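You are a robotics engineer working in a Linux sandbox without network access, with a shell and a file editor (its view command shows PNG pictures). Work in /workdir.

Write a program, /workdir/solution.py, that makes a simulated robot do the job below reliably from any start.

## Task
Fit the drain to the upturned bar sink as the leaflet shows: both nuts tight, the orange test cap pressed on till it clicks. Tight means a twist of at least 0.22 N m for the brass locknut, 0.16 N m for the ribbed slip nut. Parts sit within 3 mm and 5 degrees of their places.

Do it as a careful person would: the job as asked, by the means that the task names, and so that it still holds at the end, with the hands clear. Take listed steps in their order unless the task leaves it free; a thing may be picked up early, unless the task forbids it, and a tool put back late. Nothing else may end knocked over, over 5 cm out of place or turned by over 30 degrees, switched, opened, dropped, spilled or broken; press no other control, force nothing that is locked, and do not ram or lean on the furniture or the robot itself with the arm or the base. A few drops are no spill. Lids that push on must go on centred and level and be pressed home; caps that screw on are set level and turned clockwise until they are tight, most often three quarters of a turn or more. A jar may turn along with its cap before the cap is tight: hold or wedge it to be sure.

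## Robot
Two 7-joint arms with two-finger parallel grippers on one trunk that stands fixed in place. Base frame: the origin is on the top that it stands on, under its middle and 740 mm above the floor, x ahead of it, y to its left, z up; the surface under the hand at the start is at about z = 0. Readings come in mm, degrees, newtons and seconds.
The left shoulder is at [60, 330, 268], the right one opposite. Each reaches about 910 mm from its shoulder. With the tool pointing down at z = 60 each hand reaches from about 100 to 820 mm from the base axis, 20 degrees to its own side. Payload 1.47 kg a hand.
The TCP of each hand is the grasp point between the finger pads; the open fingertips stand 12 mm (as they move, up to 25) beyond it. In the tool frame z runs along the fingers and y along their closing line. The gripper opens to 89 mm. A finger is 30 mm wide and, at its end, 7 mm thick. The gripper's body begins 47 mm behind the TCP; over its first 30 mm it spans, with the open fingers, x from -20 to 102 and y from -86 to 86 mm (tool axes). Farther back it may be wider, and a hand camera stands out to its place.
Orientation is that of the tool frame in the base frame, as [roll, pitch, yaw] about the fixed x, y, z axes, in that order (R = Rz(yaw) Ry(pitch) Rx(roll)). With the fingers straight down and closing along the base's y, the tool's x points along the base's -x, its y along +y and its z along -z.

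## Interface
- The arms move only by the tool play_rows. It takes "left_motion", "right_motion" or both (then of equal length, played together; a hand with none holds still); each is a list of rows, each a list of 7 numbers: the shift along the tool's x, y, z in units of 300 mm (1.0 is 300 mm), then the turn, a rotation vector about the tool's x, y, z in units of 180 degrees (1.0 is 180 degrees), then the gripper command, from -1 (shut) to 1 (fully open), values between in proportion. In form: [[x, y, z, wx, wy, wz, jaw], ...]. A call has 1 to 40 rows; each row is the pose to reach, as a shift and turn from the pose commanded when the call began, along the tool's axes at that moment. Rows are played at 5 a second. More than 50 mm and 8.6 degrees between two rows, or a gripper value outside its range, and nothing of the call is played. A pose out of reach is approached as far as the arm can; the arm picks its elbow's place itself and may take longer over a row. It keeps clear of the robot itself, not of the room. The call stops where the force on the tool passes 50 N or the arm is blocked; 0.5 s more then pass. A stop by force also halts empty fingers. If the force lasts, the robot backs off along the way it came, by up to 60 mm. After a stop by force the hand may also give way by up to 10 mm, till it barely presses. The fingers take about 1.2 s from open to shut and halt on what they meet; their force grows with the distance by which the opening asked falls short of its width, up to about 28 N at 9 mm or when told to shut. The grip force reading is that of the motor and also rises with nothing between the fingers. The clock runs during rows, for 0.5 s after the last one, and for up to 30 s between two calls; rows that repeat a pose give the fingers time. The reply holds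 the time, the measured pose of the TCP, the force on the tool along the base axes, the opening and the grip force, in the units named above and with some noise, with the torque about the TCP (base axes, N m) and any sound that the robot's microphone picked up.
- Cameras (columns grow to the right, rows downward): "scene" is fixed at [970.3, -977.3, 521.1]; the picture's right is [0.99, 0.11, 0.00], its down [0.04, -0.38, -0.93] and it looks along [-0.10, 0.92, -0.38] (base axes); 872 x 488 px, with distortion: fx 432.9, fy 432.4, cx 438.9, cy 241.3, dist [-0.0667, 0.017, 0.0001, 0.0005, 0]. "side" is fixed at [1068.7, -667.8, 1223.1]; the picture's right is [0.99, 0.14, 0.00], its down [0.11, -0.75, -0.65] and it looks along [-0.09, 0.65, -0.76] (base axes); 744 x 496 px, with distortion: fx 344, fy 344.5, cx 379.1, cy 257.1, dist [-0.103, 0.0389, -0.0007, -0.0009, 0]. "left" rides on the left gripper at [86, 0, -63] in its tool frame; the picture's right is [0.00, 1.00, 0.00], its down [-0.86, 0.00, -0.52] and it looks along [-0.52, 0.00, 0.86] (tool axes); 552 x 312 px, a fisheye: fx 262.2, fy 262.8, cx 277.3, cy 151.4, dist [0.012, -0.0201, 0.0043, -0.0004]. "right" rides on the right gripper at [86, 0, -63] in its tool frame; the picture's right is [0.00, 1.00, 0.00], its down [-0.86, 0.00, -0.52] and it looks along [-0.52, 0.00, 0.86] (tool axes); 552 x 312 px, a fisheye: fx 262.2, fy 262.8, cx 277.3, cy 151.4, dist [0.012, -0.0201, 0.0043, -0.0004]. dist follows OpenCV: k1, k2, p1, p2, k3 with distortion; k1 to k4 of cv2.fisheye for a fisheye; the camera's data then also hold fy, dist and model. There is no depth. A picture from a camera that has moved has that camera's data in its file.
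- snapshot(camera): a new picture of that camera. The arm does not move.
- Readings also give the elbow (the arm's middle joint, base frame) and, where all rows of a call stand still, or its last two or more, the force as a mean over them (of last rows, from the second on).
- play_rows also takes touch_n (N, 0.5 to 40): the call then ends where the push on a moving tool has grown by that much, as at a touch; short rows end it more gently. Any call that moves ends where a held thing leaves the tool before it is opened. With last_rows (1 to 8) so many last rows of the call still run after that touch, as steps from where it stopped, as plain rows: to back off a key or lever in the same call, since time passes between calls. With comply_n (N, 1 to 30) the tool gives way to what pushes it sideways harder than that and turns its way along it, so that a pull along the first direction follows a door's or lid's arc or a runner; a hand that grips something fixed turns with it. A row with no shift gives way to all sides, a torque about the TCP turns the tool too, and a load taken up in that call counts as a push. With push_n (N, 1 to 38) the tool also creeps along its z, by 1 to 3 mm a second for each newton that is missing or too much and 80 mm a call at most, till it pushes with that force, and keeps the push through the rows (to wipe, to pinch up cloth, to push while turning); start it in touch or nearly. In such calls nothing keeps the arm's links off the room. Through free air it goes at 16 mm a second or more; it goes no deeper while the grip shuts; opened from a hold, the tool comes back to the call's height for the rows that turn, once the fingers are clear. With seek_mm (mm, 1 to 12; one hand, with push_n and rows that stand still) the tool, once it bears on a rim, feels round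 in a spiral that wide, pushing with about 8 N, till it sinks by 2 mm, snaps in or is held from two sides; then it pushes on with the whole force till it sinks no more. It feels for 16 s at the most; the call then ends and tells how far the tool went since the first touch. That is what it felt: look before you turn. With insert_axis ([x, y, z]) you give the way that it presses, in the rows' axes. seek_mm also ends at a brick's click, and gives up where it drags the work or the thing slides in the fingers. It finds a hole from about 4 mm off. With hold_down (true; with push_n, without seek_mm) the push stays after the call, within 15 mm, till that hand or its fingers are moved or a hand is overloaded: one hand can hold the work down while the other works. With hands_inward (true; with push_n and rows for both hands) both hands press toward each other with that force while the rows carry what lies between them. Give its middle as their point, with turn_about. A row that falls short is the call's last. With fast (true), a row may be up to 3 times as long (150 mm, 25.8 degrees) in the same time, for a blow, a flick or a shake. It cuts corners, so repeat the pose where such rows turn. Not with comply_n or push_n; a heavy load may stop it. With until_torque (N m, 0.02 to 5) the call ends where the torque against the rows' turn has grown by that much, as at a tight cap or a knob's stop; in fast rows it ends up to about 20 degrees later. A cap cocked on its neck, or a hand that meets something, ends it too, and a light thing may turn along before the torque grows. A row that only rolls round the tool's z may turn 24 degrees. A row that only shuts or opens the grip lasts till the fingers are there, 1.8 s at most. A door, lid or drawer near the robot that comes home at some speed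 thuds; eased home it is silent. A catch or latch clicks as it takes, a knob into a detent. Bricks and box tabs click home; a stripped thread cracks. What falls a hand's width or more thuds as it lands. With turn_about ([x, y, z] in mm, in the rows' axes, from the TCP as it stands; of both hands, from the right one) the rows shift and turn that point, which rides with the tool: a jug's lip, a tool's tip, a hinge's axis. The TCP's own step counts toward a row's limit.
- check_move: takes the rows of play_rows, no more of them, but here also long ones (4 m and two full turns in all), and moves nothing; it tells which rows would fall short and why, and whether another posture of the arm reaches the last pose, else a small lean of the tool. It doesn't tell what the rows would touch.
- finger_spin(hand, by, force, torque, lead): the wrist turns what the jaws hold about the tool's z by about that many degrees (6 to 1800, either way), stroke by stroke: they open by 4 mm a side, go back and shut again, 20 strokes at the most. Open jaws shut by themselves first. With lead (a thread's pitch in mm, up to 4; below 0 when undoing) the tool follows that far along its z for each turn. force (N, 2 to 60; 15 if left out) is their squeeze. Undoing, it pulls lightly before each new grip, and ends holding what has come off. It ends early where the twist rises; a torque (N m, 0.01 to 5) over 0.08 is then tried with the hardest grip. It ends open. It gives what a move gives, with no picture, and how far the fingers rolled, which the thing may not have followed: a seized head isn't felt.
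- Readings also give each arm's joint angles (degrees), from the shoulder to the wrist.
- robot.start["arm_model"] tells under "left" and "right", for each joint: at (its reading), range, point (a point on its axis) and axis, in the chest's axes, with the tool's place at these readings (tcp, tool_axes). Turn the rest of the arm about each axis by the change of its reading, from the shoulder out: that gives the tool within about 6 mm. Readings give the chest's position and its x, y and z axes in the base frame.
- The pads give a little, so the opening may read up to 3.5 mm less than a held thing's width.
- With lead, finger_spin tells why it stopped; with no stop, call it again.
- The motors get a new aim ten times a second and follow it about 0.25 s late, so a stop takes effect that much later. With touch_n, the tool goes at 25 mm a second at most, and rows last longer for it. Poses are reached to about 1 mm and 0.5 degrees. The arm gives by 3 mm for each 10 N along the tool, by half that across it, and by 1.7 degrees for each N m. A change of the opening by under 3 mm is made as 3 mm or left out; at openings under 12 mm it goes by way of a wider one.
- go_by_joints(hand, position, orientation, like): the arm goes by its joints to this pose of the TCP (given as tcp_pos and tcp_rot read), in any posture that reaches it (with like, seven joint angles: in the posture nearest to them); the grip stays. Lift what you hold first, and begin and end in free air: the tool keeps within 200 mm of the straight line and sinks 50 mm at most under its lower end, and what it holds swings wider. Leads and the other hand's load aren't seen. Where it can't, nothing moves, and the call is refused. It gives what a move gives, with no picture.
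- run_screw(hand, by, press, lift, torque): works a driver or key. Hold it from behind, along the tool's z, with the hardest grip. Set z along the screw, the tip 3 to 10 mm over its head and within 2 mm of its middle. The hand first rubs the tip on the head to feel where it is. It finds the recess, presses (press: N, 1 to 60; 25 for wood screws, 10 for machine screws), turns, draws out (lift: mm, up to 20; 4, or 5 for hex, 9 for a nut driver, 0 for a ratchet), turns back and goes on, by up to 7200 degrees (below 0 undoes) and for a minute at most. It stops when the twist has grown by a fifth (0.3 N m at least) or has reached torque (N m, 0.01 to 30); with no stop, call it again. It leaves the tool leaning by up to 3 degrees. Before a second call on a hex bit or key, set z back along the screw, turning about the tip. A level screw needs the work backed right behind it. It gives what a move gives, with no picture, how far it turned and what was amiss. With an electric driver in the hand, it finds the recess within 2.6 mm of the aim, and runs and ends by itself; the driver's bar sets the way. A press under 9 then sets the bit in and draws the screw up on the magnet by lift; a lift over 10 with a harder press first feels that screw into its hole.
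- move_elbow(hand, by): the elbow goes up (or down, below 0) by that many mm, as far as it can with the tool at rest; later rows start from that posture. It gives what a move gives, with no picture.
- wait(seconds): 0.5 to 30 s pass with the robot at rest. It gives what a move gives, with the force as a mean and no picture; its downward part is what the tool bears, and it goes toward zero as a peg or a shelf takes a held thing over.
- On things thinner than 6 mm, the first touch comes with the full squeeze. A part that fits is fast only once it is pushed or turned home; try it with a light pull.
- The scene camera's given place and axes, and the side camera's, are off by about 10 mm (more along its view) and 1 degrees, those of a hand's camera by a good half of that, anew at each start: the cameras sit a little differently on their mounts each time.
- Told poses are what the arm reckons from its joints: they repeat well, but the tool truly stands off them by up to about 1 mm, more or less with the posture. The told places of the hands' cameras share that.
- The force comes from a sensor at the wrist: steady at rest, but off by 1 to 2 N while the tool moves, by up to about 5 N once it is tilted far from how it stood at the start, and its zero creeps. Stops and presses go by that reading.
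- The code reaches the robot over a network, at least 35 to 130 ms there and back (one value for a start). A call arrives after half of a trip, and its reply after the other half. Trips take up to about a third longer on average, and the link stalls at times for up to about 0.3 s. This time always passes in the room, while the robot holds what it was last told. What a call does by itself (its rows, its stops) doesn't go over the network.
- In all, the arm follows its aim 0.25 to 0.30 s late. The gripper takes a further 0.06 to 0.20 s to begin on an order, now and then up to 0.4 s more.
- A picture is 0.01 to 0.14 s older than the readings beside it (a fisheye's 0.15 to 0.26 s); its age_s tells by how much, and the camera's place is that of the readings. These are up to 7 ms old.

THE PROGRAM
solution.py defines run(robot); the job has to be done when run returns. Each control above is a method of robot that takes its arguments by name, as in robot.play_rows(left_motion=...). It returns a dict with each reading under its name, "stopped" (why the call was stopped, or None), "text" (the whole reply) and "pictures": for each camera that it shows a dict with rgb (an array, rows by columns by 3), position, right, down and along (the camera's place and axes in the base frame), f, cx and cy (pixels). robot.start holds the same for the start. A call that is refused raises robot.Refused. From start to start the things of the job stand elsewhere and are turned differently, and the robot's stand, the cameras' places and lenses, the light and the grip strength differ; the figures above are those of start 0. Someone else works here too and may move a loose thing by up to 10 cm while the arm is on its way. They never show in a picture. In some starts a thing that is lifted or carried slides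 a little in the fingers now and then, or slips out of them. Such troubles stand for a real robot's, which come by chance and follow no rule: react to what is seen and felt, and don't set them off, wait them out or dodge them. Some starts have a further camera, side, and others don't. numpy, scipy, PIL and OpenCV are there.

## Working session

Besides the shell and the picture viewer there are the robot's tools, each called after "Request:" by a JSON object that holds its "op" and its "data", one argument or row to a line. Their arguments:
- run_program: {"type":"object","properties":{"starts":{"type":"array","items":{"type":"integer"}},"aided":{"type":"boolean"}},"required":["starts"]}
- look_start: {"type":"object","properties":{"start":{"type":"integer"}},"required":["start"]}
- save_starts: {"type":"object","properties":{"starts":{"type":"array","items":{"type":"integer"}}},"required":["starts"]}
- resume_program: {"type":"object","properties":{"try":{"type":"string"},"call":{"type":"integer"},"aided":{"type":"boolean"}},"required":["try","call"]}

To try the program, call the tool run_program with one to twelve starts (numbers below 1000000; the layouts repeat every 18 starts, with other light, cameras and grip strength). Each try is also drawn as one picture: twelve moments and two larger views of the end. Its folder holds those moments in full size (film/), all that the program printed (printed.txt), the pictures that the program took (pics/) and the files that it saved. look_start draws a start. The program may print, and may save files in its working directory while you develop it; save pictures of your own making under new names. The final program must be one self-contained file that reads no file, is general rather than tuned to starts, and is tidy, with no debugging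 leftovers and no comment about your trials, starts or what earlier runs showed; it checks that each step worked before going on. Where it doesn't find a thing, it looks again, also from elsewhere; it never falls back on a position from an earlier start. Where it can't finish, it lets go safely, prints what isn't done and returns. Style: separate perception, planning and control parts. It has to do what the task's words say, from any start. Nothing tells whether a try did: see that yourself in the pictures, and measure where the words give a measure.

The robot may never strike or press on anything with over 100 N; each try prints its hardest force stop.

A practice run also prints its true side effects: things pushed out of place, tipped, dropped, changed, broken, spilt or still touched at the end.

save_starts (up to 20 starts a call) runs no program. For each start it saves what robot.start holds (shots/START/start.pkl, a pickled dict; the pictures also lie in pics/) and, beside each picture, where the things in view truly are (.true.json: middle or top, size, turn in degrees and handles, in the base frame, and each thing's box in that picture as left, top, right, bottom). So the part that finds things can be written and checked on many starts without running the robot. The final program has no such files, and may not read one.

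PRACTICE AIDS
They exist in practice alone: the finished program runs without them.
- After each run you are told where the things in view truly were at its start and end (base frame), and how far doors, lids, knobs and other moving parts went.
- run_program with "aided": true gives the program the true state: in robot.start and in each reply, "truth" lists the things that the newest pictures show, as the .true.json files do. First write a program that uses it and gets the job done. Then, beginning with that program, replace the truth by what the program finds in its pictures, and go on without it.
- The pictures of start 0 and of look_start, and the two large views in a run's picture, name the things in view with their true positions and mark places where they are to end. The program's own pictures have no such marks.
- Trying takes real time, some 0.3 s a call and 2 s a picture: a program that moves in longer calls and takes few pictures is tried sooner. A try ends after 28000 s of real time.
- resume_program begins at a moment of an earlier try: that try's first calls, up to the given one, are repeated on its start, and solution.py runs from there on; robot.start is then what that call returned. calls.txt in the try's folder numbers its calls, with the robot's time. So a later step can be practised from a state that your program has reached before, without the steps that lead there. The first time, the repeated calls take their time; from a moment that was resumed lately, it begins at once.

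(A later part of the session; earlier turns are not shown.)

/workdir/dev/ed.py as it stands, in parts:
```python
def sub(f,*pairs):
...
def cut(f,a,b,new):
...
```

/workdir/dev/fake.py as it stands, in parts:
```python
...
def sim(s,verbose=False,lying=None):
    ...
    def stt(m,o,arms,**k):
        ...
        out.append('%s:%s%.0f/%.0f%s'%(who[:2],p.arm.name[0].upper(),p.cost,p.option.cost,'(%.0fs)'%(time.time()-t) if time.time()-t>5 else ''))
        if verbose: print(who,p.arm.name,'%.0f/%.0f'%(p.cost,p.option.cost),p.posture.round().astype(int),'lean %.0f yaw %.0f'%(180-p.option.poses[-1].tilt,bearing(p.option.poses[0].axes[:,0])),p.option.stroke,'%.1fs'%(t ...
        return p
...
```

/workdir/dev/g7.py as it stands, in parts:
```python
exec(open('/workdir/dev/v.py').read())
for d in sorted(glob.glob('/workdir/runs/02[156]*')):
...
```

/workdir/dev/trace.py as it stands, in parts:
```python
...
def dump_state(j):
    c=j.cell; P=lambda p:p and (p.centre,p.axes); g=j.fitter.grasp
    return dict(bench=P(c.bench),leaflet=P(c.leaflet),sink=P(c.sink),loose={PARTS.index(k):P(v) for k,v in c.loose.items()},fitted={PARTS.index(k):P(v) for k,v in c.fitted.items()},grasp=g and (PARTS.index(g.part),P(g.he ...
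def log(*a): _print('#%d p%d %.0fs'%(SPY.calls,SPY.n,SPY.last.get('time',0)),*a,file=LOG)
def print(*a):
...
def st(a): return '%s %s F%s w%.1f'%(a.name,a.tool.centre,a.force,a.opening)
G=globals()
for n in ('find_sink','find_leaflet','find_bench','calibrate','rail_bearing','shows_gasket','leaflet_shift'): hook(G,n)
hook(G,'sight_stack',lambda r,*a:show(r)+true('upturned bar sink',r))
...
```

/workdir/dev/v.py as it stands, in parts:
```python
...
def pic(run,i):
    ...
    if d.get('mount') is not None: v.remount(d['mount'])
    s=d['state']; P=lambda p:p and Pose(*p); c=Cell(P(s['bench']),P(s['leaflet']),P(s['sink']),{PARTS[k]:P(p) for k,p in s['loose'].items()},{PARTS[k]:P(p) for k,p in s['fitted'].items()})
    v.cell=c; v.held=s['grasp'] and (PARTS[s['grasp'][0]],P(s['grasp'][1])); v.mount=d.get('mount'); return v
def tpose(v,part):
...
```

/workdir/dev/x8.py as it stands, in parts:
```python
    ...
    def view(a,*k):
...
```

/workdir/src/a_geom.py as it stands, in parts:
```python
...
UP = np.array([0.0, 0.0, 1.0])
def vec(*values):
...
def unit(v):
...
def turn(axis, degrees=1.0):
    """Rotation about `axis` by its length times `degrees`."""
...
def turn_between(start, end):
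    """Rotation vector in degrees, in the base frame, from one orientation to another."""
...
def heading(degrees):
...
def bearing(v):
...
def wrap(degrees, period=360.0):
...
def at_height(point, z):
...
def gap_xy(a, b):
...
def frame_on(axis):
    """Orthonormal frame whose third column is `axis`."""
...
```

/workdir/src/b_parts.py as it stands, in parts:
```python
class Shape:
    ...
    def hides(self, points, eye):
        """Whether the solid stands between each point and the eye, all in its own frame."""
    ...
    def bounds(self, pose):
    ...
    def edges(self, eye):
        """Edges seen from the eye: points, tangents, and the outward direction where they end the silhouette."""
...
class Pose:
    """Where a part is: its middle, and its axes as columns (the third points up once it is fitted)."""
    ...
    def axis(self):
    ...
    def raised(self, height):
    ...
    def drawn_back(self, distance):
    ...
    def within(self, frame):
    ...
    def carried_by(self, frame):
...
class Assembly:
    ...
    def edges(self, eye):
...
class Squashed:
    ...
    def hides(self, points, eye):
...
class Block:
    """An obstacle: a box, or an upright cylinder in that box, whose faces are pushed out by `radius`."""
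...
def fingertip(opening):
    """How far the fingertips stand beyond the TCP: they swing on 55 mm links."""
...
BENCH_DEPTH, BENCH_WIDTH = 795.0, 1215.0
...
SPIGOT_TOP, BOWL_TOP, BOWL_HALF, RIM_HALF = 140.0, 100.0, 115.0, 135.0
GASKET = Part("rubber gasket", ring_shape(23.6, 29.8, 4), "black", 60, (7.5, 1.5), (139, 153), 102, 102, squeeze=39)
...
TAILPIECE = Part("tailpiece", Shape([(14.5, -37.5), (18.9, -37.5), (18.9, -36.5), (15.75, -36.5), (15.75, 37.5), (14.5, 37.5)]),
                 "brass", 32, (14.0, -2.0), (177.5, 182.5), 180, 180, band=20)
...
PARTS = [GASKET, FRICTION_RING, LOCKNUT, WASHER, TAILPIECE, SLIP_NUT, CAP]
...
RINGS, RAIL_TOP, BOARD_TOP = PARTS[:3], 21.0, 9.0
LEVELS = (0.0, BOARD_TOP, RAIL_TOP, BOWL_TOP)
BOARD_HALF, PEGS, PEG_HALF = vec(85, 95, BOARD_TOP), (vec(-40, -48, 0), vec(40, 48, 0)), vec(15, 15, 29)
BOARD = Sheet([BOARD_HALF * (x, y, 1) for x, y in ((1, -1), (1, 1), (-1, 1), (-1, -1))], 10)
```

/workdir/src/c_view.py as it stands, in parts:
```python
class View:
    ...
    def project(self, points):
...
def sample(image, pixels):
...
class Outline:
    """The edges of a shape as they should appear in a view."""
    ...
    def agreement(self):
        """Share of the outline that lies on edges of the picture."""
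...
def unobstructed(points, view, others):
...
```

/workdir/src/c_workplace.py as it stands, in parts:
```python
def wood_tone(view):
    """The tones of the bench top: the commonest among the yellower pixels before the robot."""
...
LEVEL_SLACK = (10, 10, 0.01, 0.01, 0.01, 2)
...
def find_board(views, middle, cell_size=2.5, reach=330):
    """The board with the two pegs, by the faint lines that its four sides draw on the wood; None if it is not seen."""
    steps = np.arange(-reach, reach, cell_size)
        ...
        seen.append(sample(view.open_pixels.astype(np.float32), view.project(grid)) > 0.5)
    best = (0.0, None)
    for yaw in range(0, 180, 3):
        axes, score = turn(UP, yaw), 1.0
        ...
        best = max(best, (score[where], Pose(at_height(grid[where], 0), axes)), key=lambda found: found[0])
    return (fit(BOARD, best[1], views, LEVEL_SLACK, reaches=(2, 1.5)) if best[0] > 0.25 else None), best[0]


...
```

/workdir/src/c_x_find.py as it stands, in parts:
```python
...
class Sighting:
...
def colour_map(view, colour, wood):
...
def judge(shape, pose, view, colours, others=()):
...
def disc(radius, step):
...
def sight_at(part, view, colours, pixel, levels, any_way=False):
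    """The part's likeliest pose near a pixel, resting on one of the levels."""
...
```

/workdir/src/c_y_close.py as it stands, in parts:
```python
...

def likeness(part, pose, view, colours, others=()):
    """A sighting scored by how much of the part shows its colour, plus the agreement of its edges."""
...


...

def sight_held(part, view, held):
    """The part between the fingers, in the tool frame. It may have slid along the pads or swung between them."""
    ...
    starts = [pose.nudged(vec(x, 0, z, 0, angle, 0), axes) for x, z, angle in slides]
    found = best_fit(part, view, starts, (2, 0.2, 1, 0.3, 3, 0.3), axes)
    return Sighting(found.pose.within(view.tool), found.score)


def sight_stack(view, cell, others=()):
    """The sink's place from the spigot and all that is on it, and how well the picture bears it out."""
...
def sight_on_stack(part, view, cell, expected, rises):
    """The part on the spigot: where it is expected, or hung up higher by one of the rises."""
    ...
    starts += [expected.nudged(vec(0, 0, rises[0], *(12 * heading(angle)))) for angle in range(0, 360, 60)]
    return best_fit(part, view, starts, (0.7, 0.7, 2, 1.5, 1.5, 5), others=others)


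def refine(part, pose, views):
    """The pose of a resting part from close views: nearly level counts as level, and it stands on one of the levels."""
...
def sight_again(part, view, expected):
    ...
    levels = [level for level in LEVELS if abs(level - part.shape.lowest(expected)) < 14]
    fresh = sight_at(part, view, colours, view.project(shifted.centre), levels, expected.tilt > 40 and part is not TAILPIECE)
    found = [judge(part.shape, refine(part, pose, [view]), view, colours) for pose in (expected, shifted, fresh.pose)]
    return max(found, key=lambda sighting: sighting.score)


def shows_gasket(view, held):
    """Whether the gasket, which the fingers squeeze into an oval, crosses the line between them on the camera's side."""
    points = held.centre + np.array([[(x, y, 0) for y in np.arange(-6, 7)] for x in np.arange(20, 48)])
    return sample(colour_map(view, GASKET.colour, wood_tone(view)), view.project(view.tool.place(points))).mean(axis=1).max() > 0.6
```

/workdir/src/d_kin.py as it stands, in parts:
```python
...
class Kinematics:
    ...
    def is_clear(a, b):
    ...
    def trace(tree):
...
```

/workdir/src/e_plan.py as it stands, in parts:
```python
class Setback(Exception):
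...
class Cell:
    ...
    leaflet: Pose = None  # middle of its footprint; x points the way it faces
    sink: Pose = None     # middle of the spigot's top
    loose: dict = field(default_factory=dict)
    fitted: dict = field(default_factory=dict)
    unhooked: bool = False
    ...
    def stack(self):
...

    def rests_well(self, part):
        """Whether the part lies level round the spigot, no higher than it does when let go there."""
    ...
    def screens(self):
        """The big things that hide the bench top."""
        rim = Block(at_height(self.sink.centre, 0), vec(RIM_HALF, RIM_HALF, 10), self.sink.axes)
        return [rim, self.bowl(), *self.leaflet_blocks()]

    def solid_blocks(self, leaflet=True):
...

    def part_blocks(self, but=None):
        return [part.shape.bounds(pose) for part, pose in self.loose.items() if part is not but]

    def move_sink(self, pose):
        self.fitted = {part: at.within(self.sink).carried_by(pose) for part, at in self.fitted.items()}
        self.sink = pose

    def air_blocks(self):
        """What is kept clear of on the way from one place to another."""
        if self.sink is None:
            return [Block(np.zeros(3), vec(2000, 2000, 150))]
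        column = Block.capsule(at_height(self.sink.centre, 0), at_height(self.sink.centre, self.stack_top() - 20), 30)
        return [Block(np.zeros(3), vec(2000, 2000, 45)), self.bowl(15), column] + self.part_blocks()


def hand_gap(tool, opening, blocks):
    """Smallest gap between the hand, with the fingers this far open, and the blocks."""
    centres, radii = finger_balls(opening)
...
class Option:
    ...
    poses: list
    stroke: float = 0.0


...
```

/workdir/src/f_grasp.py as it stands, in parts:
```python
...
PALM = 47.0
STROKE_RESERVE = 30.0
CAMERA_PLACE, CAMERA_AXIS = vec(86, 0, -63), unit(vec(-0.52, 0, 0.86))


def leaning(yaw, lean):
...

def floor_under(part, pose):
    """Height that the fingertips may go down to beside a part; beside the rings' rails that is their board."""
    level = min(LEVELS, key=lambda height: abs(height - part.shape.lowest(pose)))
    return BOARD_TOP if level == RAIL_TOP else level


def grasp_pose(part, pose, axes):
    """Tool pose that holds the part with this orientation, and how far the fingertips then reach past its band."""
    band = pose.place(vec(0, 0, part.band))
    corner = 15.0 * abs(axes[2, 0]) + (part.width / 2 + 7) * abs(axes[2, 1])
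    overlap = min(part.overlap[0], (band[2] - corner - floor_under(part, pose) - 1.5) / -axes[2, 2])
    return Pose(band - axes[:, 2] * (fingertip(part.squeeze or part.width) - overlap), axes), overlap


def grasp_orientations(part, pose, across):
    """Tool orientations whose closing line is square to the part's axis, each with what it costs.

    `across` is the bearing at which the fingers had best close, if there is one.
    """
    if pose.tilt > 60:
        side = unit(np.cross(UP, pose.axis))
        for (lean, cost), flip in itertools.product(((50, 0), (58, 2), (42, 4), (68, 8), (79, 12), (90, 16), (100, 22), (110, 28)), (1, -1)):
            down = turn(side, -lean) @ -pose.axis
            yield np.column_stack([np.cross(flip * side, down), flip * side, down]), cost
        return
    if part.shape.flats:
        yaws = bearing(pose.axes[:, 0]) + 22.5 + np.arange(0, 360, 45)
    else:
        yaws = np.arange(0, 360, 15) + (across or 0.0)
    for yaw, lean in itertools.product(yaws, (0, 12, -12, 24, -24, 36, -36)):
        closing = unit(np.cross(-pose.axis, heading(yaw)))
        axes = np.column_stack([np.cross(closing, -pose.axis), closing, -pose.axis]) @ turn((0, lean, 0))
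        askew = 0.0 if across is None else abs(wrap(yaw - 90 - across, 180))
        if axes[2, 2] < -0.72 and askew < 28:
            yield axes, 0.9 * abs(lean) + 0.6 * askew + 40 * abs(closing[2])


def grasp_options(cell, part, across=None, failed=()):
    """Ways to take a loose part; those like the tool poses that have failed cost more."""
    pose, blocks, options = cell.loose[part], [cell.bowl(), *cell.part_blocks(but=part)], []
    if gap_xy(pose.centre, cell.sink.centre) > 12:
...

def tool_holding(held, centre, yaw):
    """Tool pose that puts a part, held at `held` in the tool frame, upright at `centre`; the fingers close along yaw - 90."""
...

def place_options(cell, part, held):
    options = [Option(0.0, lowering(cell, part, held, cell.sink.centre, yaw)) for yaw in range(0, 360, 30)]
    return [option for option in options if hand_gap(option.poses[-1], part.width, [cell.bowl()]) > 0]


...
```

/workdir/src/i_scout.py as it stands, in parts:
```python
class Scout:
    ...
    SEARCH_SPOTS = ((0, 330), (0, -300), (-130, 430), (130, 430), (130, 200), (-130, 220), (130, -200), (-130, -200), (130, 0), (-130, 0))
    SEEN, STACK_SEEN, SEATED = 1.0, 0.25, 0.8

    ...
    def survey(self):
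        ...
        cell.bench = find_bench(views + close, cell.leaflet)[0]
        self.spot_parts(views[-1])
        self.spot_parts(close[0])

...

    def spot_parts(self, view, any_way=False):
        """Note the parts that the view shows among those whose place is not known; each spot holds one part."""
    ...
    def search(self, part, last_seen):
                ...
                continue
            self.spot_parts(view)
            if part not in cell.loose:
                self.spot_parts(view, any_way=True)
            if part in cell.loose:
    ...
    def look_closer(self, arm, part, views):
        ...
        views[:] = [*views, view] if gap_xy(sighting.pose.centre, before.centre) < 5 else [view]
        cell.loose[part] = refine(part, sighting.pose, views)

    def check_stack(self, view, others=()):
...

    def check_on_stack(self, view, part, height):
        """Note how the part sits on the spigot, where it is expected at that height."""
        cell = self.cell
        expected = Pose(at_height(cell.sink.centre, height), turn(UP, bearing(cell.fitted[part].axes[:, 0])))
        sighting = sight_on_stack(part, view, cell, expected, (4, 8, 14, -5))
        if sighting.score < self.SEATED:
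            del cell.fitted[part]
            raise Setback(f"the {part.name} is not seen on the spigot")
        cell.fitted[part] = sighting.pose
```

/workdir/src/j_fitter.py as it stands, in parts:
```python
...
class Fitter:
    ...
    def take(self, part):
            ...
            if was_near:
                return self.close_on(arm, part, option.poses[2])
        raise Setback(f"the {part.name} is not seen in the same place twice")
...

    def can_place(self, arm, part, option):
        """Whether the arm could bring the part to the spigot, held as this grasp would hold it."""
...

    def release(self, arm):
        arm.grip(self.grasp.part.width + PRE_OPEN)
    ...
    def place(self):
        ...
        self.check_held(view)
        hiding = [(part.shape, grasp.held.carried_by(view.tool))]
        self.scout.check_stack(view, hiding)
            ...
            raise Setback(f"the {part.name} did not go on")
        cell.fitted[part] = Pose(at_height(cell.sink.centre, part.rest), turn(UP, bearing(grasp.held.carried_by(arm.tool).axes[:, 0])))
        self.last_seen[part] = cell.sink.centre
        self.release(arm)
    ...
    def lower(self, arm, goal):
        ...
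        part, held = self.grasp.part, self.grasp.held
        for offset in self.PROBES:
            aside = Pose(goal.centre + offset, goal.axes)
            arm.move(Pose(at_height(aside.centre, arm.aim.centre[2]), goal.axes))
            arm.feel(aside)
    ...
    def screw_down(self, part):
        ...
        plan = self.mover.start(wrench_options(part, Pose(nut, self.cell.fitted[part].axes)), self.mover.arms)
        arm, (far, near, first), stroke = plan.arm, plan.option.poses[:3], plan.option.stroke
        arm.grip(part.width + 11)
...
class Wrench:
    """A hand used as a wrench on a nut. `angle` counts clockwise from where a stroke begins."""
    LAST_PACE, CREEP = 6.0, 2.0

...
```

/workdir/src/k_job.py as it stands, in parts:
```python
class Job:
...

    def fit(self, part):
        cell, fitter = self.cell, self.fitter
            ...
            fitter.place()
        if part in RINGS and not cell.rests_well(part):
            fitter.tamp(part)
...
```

```bash
cd /workdir; python - <<'E'
exec(open('dev/ed.py').read())
sub('src/c_workplace.py','''; None if it is not seen."""''','''; and how well (0 to 1)."""''',
"    best = (0.0, None)\n","    best = (-1.0,)\n",
"    return (fit(BOARD, best[1], views, LEVEL_SLACK, reaches=(2, 1.5)) if best[0] > 0.25 else None), best[0]","    return fit(BOARD, best[1], views, LEVEL_SLACK, reaches=(2, 1.5)), best[0]")
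cut('src/c_y_close.py','def likeness(','def sight_held(','''def likeness(shape, pose, view, colours, others=()):
    """A sighting scored by how much of the shape shows its colour, plus the agreement of its edges."""
    surface = pose.place(shape.surface(pose.local(view.frame.centre)))
    surface = surface[unobstructed(surface, view, others)]
    outline = Outline(shape, pose, view, others)
    if len(surface) < 3 or len(outline.points) < 9:
        return Sighting(pose, 0.0)
    return Sighting(pose, float(sample(colours, view.project(surface)).mean()) + outline.agreement())


def best_fit(shape, colour, view, starts, slack, axes=np.eye(3), others=(), loyalty=0.05):
    """The best fit from several starting poses; the first of them wins by `loyalty` in a close call."""
    colours = colour_map(view, colour, wood_tone(view))
    rough = [likeness(shape, fit(shape, pose, [view], slack, others, axes, reaches=(5, 3)), view, colours, others) for pose in starts[1:]]
    starts = starts[:1] + [sighting.pose for sighting in sorted(rough, key=lambda sighting: -sighting.score)[:3]]
    found = [likeness(shape, fit(shape, pose, [view], slack, others, axes), view, colours, others) for pose in starts]
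    best = max(found, key=lambda sighting: sighting.score)
    return found[0] if found[0].score > best.score - loyalty else best


''')
cut('src/c_y_close.py','\n\ndef shows_gasket(',None,'')
sub('src/c_y_close.py',"best_fit(part, view, starts, (2, 0.2, 1, 0.3, 3, 0.3), axes)","best_fit(part.held_shape, part.colour, view, starts, (2, 0.2, 0.2 if part.squeeze else 1, 0.3, 3, 0.3), axes)",
"best_fit(part, view, starts, (0.7, 0.7, 2, 1.5, 1.5, 5), others=others)","best_fit(part.shape, part.colour, view, starts, (0.15, 0.15, 2, 1.5, 1.5, 5), others=others)",
'''    fresh = sight_at(part, view, colours, view.project(shifted.centre), levels, expected.tilt > 40 and part is not TAILPIECE)
    found = [judge(part.shape, refine(part, pose, [view]), view, colours) for pose in (expected, shifted, fresh.pose)]
''','''    any_way = expected.tilt > 40 and part is not TAILPIECE
    fresh = [sight_at(part, view, colours, view.project(shifted.centre), levels, any_way).pose] if levels else []
    found = [judge(part.shape, refine(part, pose, [view]), view, colours) for pose in (expected, shifted, *fresh)]
''')
sub('src/e_plan.py',
'''    sink: Pose = None     # middle of the spigot's top
''','''    sink: Pose = None     # middle of the spigot's top
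    board: Pose = None    # middle of the footprint of the board with the two pegs
''',
'''    def part_blocks(self, but=None):
        return [part.shape.bounds(pose) for part, pose in self.loose.items() if part is not but]
''','''    def part_blocks(self, but=None):
        pegs = [] if self.board is None else [Block(self.board.place(peg), PEG_HALF, cylinder=True) for peg in PEGS]
        return pegs + [part.shape.bounds(pose) for part, pose in self.loose.items() if part is not but]

    def board_blocks(self):
        return [] if self.board is None else [Block(self.board.centre, BOARD_HALF, self.board.axes)]

    def rim(self, height):
        return Block(at_height(self.sink.centre, 0), vec(RIM_HALF, RIM_HALF, height), self.sink.axes)

    def is_free(self, points, margin):
        """Whether the points lie on the bare bench top, this far from its edges and from all that stands on it."""
        local = self.bench.local(points)[..., :2]
        on_bench = np.all((local < -3 * margin) & (local > 3 * margin - vec(BENCH_DEPTH, BENCH_WIDTH)))
        blocks = [self.rim(BOWL_TOP), *self.board_blocks(), *self.part_blocks(), *self.leaflet_blocks()]
        return on_bench and all(block.distance(points).min() > margin for block in blocks)
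''',
'''        rim = Block(at_height(self.sink.centre, 0), vec(RIM_HALF, RIM_HALF, 10), self.sink.axes)
        return [rim, self.bowl(), *self.leaflet_blocks()]
''','''        return [self.rim(10), self.bowl(), *self.leaflet_blocks()]
''')
cut('src/f_grasp.py','def floor_under(','def tool_holding(','''def floor_under(part, pose):
    """Height that the fingertips may go down to beside a part; beside the rings' rails that is their board."""
    level = min(LEVELS, key=lambda height: abs(height - part.shape.lowest(pose)))
    return BOARD_TOP if level == RAIL_TOP else level


def grasp_pose(part, pose, axes, floor):
    """Tool pose that holds the part with this orientation, and how far the fingertips then reach past its band."""
    band = pose.place(vec(0, 0, part.band))
    corner = 15.0 * abs(axes[2, 0]) + (part.width / 2 + 7) * abs(axes[2, 1])
    overlap = min(part.overlap[0], (band[2] - corner - floor - (0.0 if part in RINGS else 1.5)) / -axes[2, 2])
    return Pose(band - axes[:, 2] * (fingertip(part.squeeze or part.width) - overlap), axes), overlap


def lying_orientations(pose, slants):
    """Tool orientations that close across a lying tube, at the given angles to its axis, each with what it costs."""
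    side = unit(np.cross(UP, pose.axis))
    for (slant, cost), flip in itertools.product(slants, (1, -1)):
        down = turn(side, -slant) @ -pose.axis
        yield np.column_stack([np.cross(flip * side, down), flip * side, down]), cost


def upright_orientations(cell, part, pose, across):
    """Tool orientations whose closing line is square to the part's axis, each with what it costs.

    `across` is the bearing at which the fingers had best close, if there is one.
    """
    if part.shape.flats:
        yaws = bearing(pose.axes[:, 0]) + 22.5 + np.arange(0, 360, 45)
    else:
        yaws = np.arange(0, 360, 15) + (bearing((cell.board or cell.bench).axes[:, 0]) if across is None else across)
    for yaw, lean in itertools.product(yaws, (0, 12, -12, 24, -24, 36, -36)):
        closing = unit(np.cross(-pose.axis, heading(yaw)))
        axes = np.column_stack([np.cross(closing, -pose.axis), closing, -pose.axis]) @ turn((0, lean, 0))
        askew = 0.0 if across is None else abs(wrap(yaw - 90 - across, 180))
        if axes[2, 2] < -0.72 and askew < 28:
            yield axes, 0.9 * abs(lean) + 0.6 * askew + 40 * abs(closing[2])


def grasp_options(cell, part, across=None, failed=()):
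    """Ways to take a loose part; those like the tool poses that have failed cost more."""
    pose, blocks, options = cell.loose[part], [cell.bowl(), *cell.part_blocks(but=part)], []
    if gap_xy(pose.centre, cell.sink.centre) > 12:
        blocks += [shape.bounds(at) for shape, at in cell.stack()]
    lowest = floor_under(part, pose)
    for axes, cost in lying_orientations(pose, SLANTS) if pose.tilt > 60 else upright_orientations(cell, part, pose, across):
        for floor in sorted({lowest, max(lowest, BOARD_TOP)}):
            tool, overlap = grasp_pose(part, pose, axes, floor)
            poses = [tool.drawn_back(distance) for distance in STANDOFFS] + [tool]
            near = blocks + (cell.board_blocks() if floor < BOARD_TOP else [])
            gap = min(hand_gap(at, part.width + PRE_OPEN, near) for at in (poses[1], tool.drawn_back(25), tool))
            repeats = sum((axes[:, 1] @ other.axes[:, 1]) ** 4 for other in failed if gap_xy(other.centre, tool.centre) < 25)
            if overlap >= part.overlap[1] and gap > 1.5:
                options.append(Option(cost + max(15 - gap, 0) + 15 * (floor > lowest) + 40 * repeats, poses, overlap - part.overlap[1]))
                break
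    return options


def lay_down_options(cell, held, origin):
    """Ways to lay the tube on the bare bench near where it was taken, turned to any side."""
    lying, options = held.carried_by(origin), []
    rest = lying.centre[2] - TAILPIECE.shape.lowest(lying)
    for offset, angle in itertools.product(disc(150, 37), range(0, 360, 30)):
        pose = Pose(at_height(lying.centre + offset, rest), turn(UP, angle) @ lying.axes)
        if cell.is_free(pose.place(np.outer((-25, 0, 25), UP)), 42):
            tool = Pose(np.zeros(3)).within(held).carried_by(pose)
            options.append(Option(np.linalg.norm(offset) / 8, [tool.raised(110), tool.raised(15), tool]))
    return options


''')
sub('src/f_grasp.py',"STROKE_RESERVE = 30.0\n","""STROKE_RESERVE = 30.0
SLANTS = ((50, 0), (58, 2), (42, 4), (68, 10), (90, 40), (79, 42), (110, 44), (130, 48))
STEEPEST_SLANT = 74.0  # a tube that is held more squarely than this is laid down and taken again
""",
'''def place_options(cell, part, held):
    options = [Option(0.0, lowering(cell, part, held, cell.sink.centre, yaw)) for yaw in range(0, 360, 30)]
    return [option for option in options if hand_gap(option.poses[-1], part.width, [cell.bowl()]) > 0]
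''','''def vantage(part, held, tool, point):
    """The nearest pose behind the given one from which the hand's camera sees the point past the held part."""
    back = -unit(at_height(tool.axis, 0))
    for distance in range(0, 200, 15):
        at = Pose(tool.centre + distance * back, tool.axes)
        hidden = part.shape.bounds(held.carried_by(at)).hides(point, at.place(CAMERA_PLACE))
        if not hidden and unit(at.local(point) - CAMERA_PLACE) @ CAMERA_AXIS > 0.9:
            return Pose(at.centre + min(distance, 25) * back, at.axes)
    return tool


def place_options(cell, part, held):
    """Ways to put a held part on the stack. Their poses: where to look from, then those of the lowering."""
    top, options = at_height(cell.sink.centre, cell.stack_top()), []
    for yaw in range(0, 360, 30):
        poses = lowering(cell, part, held, top, yaw)
        if 180 - held.tilt < STEEPEST_SLANT and hand_gap(poses[-1], part.width, [cell.bowl()]) > 0:
            options.append(Option(0.0, [vantage(part, held, poses[0], top), *poses]))
    return options
''')
sub('src/e_plan.py',"    stroke: float = 0.0\n","    scope: float = 0.0  # of a grasp: mm that the hand may stop short; of a wrench: degrees in a stroke\n")
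sub('src/i_scout.py',
'''        self.spot_parts(views[-1])
''','''        self.spot_board(views + close[:1], cell.sink.centre + cell.bench.axes @ vec(0, 330, 0))
        self.spot_parts(views[-1])
''',
'''    def spot_parts(self''','''    def spot_board(self, views, middle):
        pose, score = find_board(views, middle)
        if score > self.BOARD_SEEN:
            self.cell.board = pose

    def spot_parts(self''',
"SEEN, STACK_SEEN, SEATED = 1.0, 0.25, 0.8","SEEN, STACK_SEEN, SEATED, BOARD_SEEN = 1.0, 0.3, 1.0, 0.5",
'''            self.spot_parts(view)
            if part not in cell.loose:
''','''            self.spot_board([view], spot)
            self.spot_parts(view)
            if part not in cell.loose:
''',
'''        cell.loose[part] = refine(part, sighting.pose, views)
''','''        cell.loose[part] = pose = refine(part, sighting.pose, views)
        if any(block.distance(pose.centre) < 60 for block in cell.board_blocks()):
            cell.board = fit(BOARD, cell.board, views, (1, 1, 0.01, 0.01, 0.01, 0.3), [(part.shape, pose)])
''')
cut('src/i_scout.py','    def check_on_stack(',None,'''    def check_on_stack(self, view, part, height):
        """Note how the part sits on the spigot, where it is expected at that height."""
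        cell = self.cell
        cell.centre_on_stack(part, height)
        self.check_stack(view)
        sighting = sight_on_stack(part, view, cell, cell.fitted[part], (4, 8, 14, -5))
        if sighting.score < self.SEATED:
            del cell.fitted[part]
            raise Setback(f"the {part.name} is not seen on the spigot")
        cell.fitted[part] = sighting.pose
        if cell.rests_well(part) and abs(sighting.pose.centre[2] - height) < 2.8:
            cell.centre_on_stack(part, height)
''')
sub('src/e_plan.py','''    def rests_well(self''','''    def centre_on_stack(self, part, height):
        self.fitted[part] = Pose(at_height(self.sink.centre, height), turn(UP, bearing(self.fitted[part].axes[:, 0])))

    def rests_well(self''')
cut('src/j_fitter.py','    def can_place(','    def release(','''    def can_place(self, arm, part, held):
        """Whether the arm could bring the part to the spigot, held like that."""
        key = arm.name, part, round(bearing(held.axis[[0, 2]]) / 6)
        if key not in self.placeable:
            self.placeable[key] = bool(self.mover.planner.choose(place_options(self.cell, part, held), [arm]))
        return self.placeable[key]

    def leads_on(self, arm, part, option):
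        """Whether a grasp is of use: the part can go on the spigot from it, or it is the tube that has to be turned first."""
        held = self.cell.loose[part].within(option.poses[-1])
        return 180 - held.tilt > STEEPEST_SLANT or self.can_place(arm, part, held)

    def go_to_part(self, part, across):
        if self.cell.loose[part].tilt > (120 if part is TAILPIECE else 60):
            raise Setback(f"the {part.name} lies the wrong way up")
        options = grasp_options(self.cell, part, across, self.failed_grasps)
        return self.mover.start(options, self.mover.arms, accept=lambda arm, option: self.leads_on(arm, part, option))

    def nearby_grasp(self, arm, part, across):
        """The best grasp that a short straight move leads to, or None."""
        options, tool = grasp_options(self.cell, part, across, self.failed_grasps), arm.tool
        turns = [np.linalg.norm(turn_between(tool.axes, option.poses[1].axes)) for option in options]
        near = [(option.cost + 0.8 * angle, option) for option, angle in zip(options, turns)
                if angle < 35 and np.linalg.norm(np.cross(option.poses[1].centre - tool.centre, tool.axis)) < 45]
        for _, option in sorted(near, key=lambda pair: pair[0]):
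            if self.mover.is_clear(arm, option.poses[1:]) and self.leads_on(arm, part, option):
                return option
        return None

    def close_on(self, arm, part, option):
        """Go down round the part, grip it, lift it and see that it has come along."""
        pose, above, goal = self.cell.loose[part], arm.aim, option.poses[2]
        self.failed_grasps.append(goal)
        if arm.feel(goal.within(option.poses[1]).carried_by(above), step=3.0, force=4.0):
            arm.move(arm.aim.drawn_back(0.5))
            if (goal.centre - arm.tool.centre) @ goal.axis > option.scope + 1.0:
                arm.move(above)
                raise Setback(f"a finger met something beside the {part.name}")
        held = pose.within(arm.tool)
        if part.squeeze:
            held = Pose(held.centre, frame_on(held.axis))
        arm.grip(part.squeeze)
        if not part.squeeze and abs(arm.opening - part.width) > 3.5:
            arm.grip(part.width + PRE_OPEN)
            arm.move(above)
            raise Setback(f"the fingers did not close on the {part.name}")
        self.grasp = Grasp(part, arm, Pose(held.centre * vec(1, 0, 1), held.axes), arm.tool, arm.opening)
        del self.cell.loose[part]
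        on_stack = gap_xy(pose.centre, self.cell.sink.centre) < 12
        arm.move(arm.aim.raised(max(25, on_stack * (self.cell.stack_top() + 10 - part.shape.lowest(pose)))), step=8.0)
        arm.move(arm.aim.drawn_back(50))
        self.check_held(self.mover.look(arm))
        self.failed_grasps.pop()

    def check_held(self, view):
        """See that the part is still between the fingers, and how. One that has gone is looked for below the hand first."""
        grasp = self.grasp
        sighting = sight_held(grasp.part, view, grasp.held)
        seen = sighting.score > self.scout.SEATED
        if grasp.arm.opening < grasp.width - 6 or (grasp.part.squeeze and not seen):
            self.grasp, self.last_seen[grasp.part] = None, view.tool.centre
            raise Setback(f"the {grasp.part.name} is not in the hand")
        if seen:
            grasp.held = sighting.pose

    def check_still_held(self):
        if self.grasp:
            self.check_held(self.mover.look(self.grasp.arm))

    def is_awkward(self):
        return 180 - self.grasp.held.tilt > STEEPEST_SLANT

    def turn_tube(self):
        """Lay the tube down again, turned so that it can be taken at a slant and stood on the spigot."""
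        grasp = self.grasp

        def can_be_taken(arm, option):
            cell = replace(self.cell, loose={**self.cell.loose, TAILPIECE: grasp.held.carried_by(option.poses[-1])})
            options = [option for option in grasp_options(cell, TAILPIECE) if option.cost < 8]
            return any(plan.cost < 30 for plan in self.mover.planner.choose(options, [arm]))

        self.set_down(lay_down_options(self.cell, grasp.held, grasp.origin), can_be_taken)

    def put_back(self):
        """Set the held part down where it was taken."""
        origin = self.grasp.origin
        self.set_down([Option(0.0, [origin.raised(25).drawn_back(70), origin.raised(25), origin])])

    def set_down(self, options, accept=None):
        grasp, arm = self.grasp, self.grasp.arm
        above, near, down = self.mover.start(options, [arm], accept=accept).option.poses
        arm.move(near)
        arm.feel(down.raised(-4))
        self.cell.loose[grasp.part] = grasp.held.carried_by(arm.tool)
        self.release(arm)
        arm.move(arm.aim.drawn_back(70))

''')
sub('src/j_fitter.py',"return self.close_on(arm, part, option.poses[2])","return self.close_on(arm, part, option)",
"plan.option.stroke","plan.option.scope","hiding = [(part.shape, grasp","hiding = [(part.held_shape, grasp",
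"LAST_PACE, CREEP = 6.0, 2.0","LAST_PACE, CREEP = 6.0, 1.5",
'''        for offset in self.PROBES:
            aside = Pose(goal.centre + offset, goal.axes)
''','''        for offset in self.PROBES:
            aside = Pose(goal.centre + turn(UP, bearing(goal.axes[:, 1]) + 90) @ offset, goal.axes)
''',
'''        cell.fitted[part] = Pose(at_height(cell.sink.centre, part.rest), turn(UP, bearing(grasp.held.carried_by(arm.tool).axes[:, 0])))
''','''        cell.fitted[part] = grasp.held.carried_by(arm.tool)
''')
cut('src/k_job.py','    def fit(self, part):','        if part in RINGS and','''    def fetch(self, part):
        cell, fitter = self.cell, self.fitter
        fitter.check_still_held()
        for _ in range(3):
            if fitter.grasp is None:
                if part not in cell.loose:
                    self.scout.search(part, fitter.last_seen.get(part))
                fitter.take(part)
            if not fitter.is_awkward():
                return
            fitter.turn_tube()
        raise Setback(f"the {part.name} cannot be taken in a way that suits the spigot")

    def fit(self, part):
        cell, fitter = self.cell, self.fitter
        if part not in cell.fitted:
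            self.fetch(part)
            self.snaps_before_cap = fitter.snaps()
            fitter.place()
''')
sub('dev/trace.py',"'shows_gasket',","'find_board',","loose={PARTS","board=P(c.board),loose={PARTS")
sub('dev/v.py',"P(s['sink']),{PARTS","P(s['sink']),P(s.get('board')),{PARTS")
sub('dev/fake.py',"p.option.stroke","p.option.scope")
E
cat > dev/g8.py <<'E'
# replay held / on-stack checks
exec(open('/workdir/dev/v.py').read())
for run in [d.split('/')[-1] for a in sys.argv[1:] for d in sorted(glob.glob('/workdir/runs/'+a+'*'))]:
    log=open(f'/workdir/runs/{run}/log.txt').read().split('\n'); print(run); out=[]
    for l in log:
        w=l.split()
        if len(w)<4: continue
        if w[3]=='shows_gasket':
            v=pic(run,w[1][1:]); h=v.held[1]; s=sight_held(GASKET,v,Pose(h.centre,frame_on(h.axis))); print('  gasket',w[1],s.pose.centre,'%.1f s%.2f'%(180-s.pose.tilt,s.score),v.tool.local(tpose(v,GASKET).centre))
        if w[3]=='sight_on_stack':
            v=pic(run,w[1][1:]); c=v.cell; p=[p for p in PARTS if p.name==l.split('sight_on_stack ')[1].split(' [')[0]][0]; t=tpose(v,p)
            for q in c.fitted: c.centre_on_stack(q,q.seat)
            hgt=p.seat if abs(t.centre[2]-p.seat)<0.6 else p.rest; c.centre_on_stack(p,hgt); st=sight_stack(v,c); c.move_sink(st.pose)
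            s=sight_on_stack(p,v,c,c.fitted[p],(4,8,14,-5)); out.append('%s %.2f dz%.1f r%.1f t%.0f/%.0f s%.2f'%(p.name[-4:],st.score,s.pose.centre[2]-t.centre[2],gap_xy(s.pose.centre,c.sink.centre),s.pose.tilt,t.tilt,s.score))
    print('  ',' | '.join(out))
E
python dev/g8.py 025 026
```

```text
025_start0
  gasket p13 [ 0.49 -0.97 16.5 ] 11.3 s1.27 [ 0.62 -0.01 17.3 ]
  gasket p14 [ 0.47 -0.81 16.49] 11.4 s1.33 [ 0.16  0.35 17.5 ]
   sket 0.47 dz-2.1 r0.1 t13/17 s1.37 | ring 0.44 dz-3.0 r0.1 t15/17 s1.43 | knut 0.56 dz0.1 r0.0 t0/0 s1.46 | knut 0.59 dz0.2 r0.0 t0/0 s1.60 | sher 0.48 dz-0.7 r0.1 t0/0 s1.52 | iece 0.49 dz0.0 r0.1 t1/0 s1.47 |  nut 0.52 dz-0.4 r0.0 t0/0 s1.49 |  nut 0.52 dz-0.2 r0.0 t0/0 s1.25 |  cap 0.51 dz-1.7 r0.0 t0/0 s1.70 |  cap 0.54 dz-0.1 r0.1 t0/0 s1.66
026_start19
  gasket p13 [-0.88 -0.89 16.88] 10.3 s1.42 [-0.36 -0.08 16.9 ]
  gasket p14 [-1.41 -0.88 16.88] 10.2 s1.49 [-0.59 -0.09 17.7 ]
   sket 0.57 dz2.2 r0.2 t2/0 s1.56 | ring 0.61 dz0.3 r0.0 t0/0 s1.54 | knut 0.62 dz0.3 r0.0 t0/0 s1.56 | knut 0.65 dz0.4 r0.0 t0/0 s1.64 | sher 0.53 dz0.3 r0.0 t1/0 s1.49
026_start20
  gasket p13 [ 0.24 -0.55 16.85] 10.2 s1.33 [ 1.33 -1.39 17.6 ]
  gasket p14 [ 0.01 -0.58 16.88] 10.1 s1.35 [ 1.15 -1.32 17.2 ]
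   sket 0.50 dz1.7 r0.3 t1/0 s1.39 | ring 0.56 dz-1.5 r0.1 t11/0 s1.60 | knut 0.53 dz0.5 r0.0 t0/0 s1.48 | knut 0.61 dz0.5 r0.0 t0/0 s1.51 | sher 0.37 dz2.0 r0.0 t1/0 s1.46 | iece 0.50 dz-0.7 r0.1 t1/0 s1.50 |  nut 0.50 dz-0.1 r0.0 t1/0 s1.49
026_start25
  gasket p13 [ 0.18 -0.08 16.26] 11.9 s0.41 [-0.45 -1.62 91.09]
  gasket p14 [ 1.72  0.06 13.21] 0.5 s0.56 [ 51.14 239.95 196.83]
  gasket p19 [-1.58  0.82 16.91] 10.6 s1.39 [ 0.16 -0.01 17.4 ]
  gasket p20 [-0.7  -0.51 17.01] 11.1 s1.55 [-0.07  0.44 18.1 ]
   sket 0.55 dz83.4 r0.0 t12/0 s0.73 | sket 0.62 dz1.8 r0.1 t12/0 s1.55 | ring 0.61 dz-0.5 r0.1 t12/0 s1.60 | knut 0.63 dz0.3 r0.0 t0/0 s1.69 | knut 0.61 dz0.5 r0.0 t0/0 s1.62 | sher 0.52 dz-0.1 r0.1 t0/0 s1.46 | iece 0.51 dz2.7 r0.1 t0/0 s1.27 |  nut 0.55 dz-0.3 r0.0 t0/0 s1.48
026_start28
  gasket p13 [ 1.3  -0.07 15.85] 11.8 s1.30 [ 0.12  0.55 17.3 ]
  gasket p14 [ 1.25 -0.31 15.86] 11.8 s1.34 [ 0.04 -0.39 17.9 ]
   sket 0.50 dz2.4 r0.1 t14/16 s1.49 | sket 0.56 dz0.8 r0.2 t10/0 s1.49 | ring 0.64 dz-0.2 r0.0 t0/0 s1.66 | knut 0.63 dz0.4 r0.0 t0/0 s1.69 | knut 0.65 dz0.5 r0.0 t0/0 s1.63 | sher 0.55 dz-0.0 r0.0 t0/0 s1.58 | iece 0.54 dz-0.5 r0.3 t1/0 s1.51 |  nut 0.51 dz5.7 r0.2 t12/0 s1.49
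```

```bash
cd /workdir; ls; wc -l src/*; ls dev; ls -d */ | head -80
```

```text
dev
log.txt
pics
runs
shots
solution.py
src
start0
    60 src/a_geom.py
   272 src/b_parts.py
   174 src/c_view.py
   102 src/c_workplace.py
   101 src/c_x_find.py
    86 src/c_y_close.py
   242 src/d_kin.py
   190 src/e_plan.py
   196 src/f_grasp.py
   100 src/g_arm.py
   109 src/h_mover.py
   112 src/i_scout.py
   313 src/j_fitter.py
    83 src/k_job.py
  2140 total
aid.py
aid2.py
arm.py
ba.py
base.py
cam.py
ed.py
f1.py
f2.py
f3.py
f4.py
f5.py
f6.py
f7.py
fake.py
g1.py
g2.py
g3.py
g4.py
g5.py
g6.py
g7.py
g8.py
lib.py
mk.sh
mont.py
mount_l0.npy
mount_r0.npy
mounts.pkl
mp.py
mq.py
ov_arm.py
sum.py
t1.py
t2.py
t3.py
t4.py
trace.py
v.py
v1.py
v2.py
x1.py
x2.py
x3.py
x4.py
x5.py
x5lib.py
x6.py
x7.py
x8.py
x9.py
dev/
pics/
runs/
shots/
src/
start0/
```

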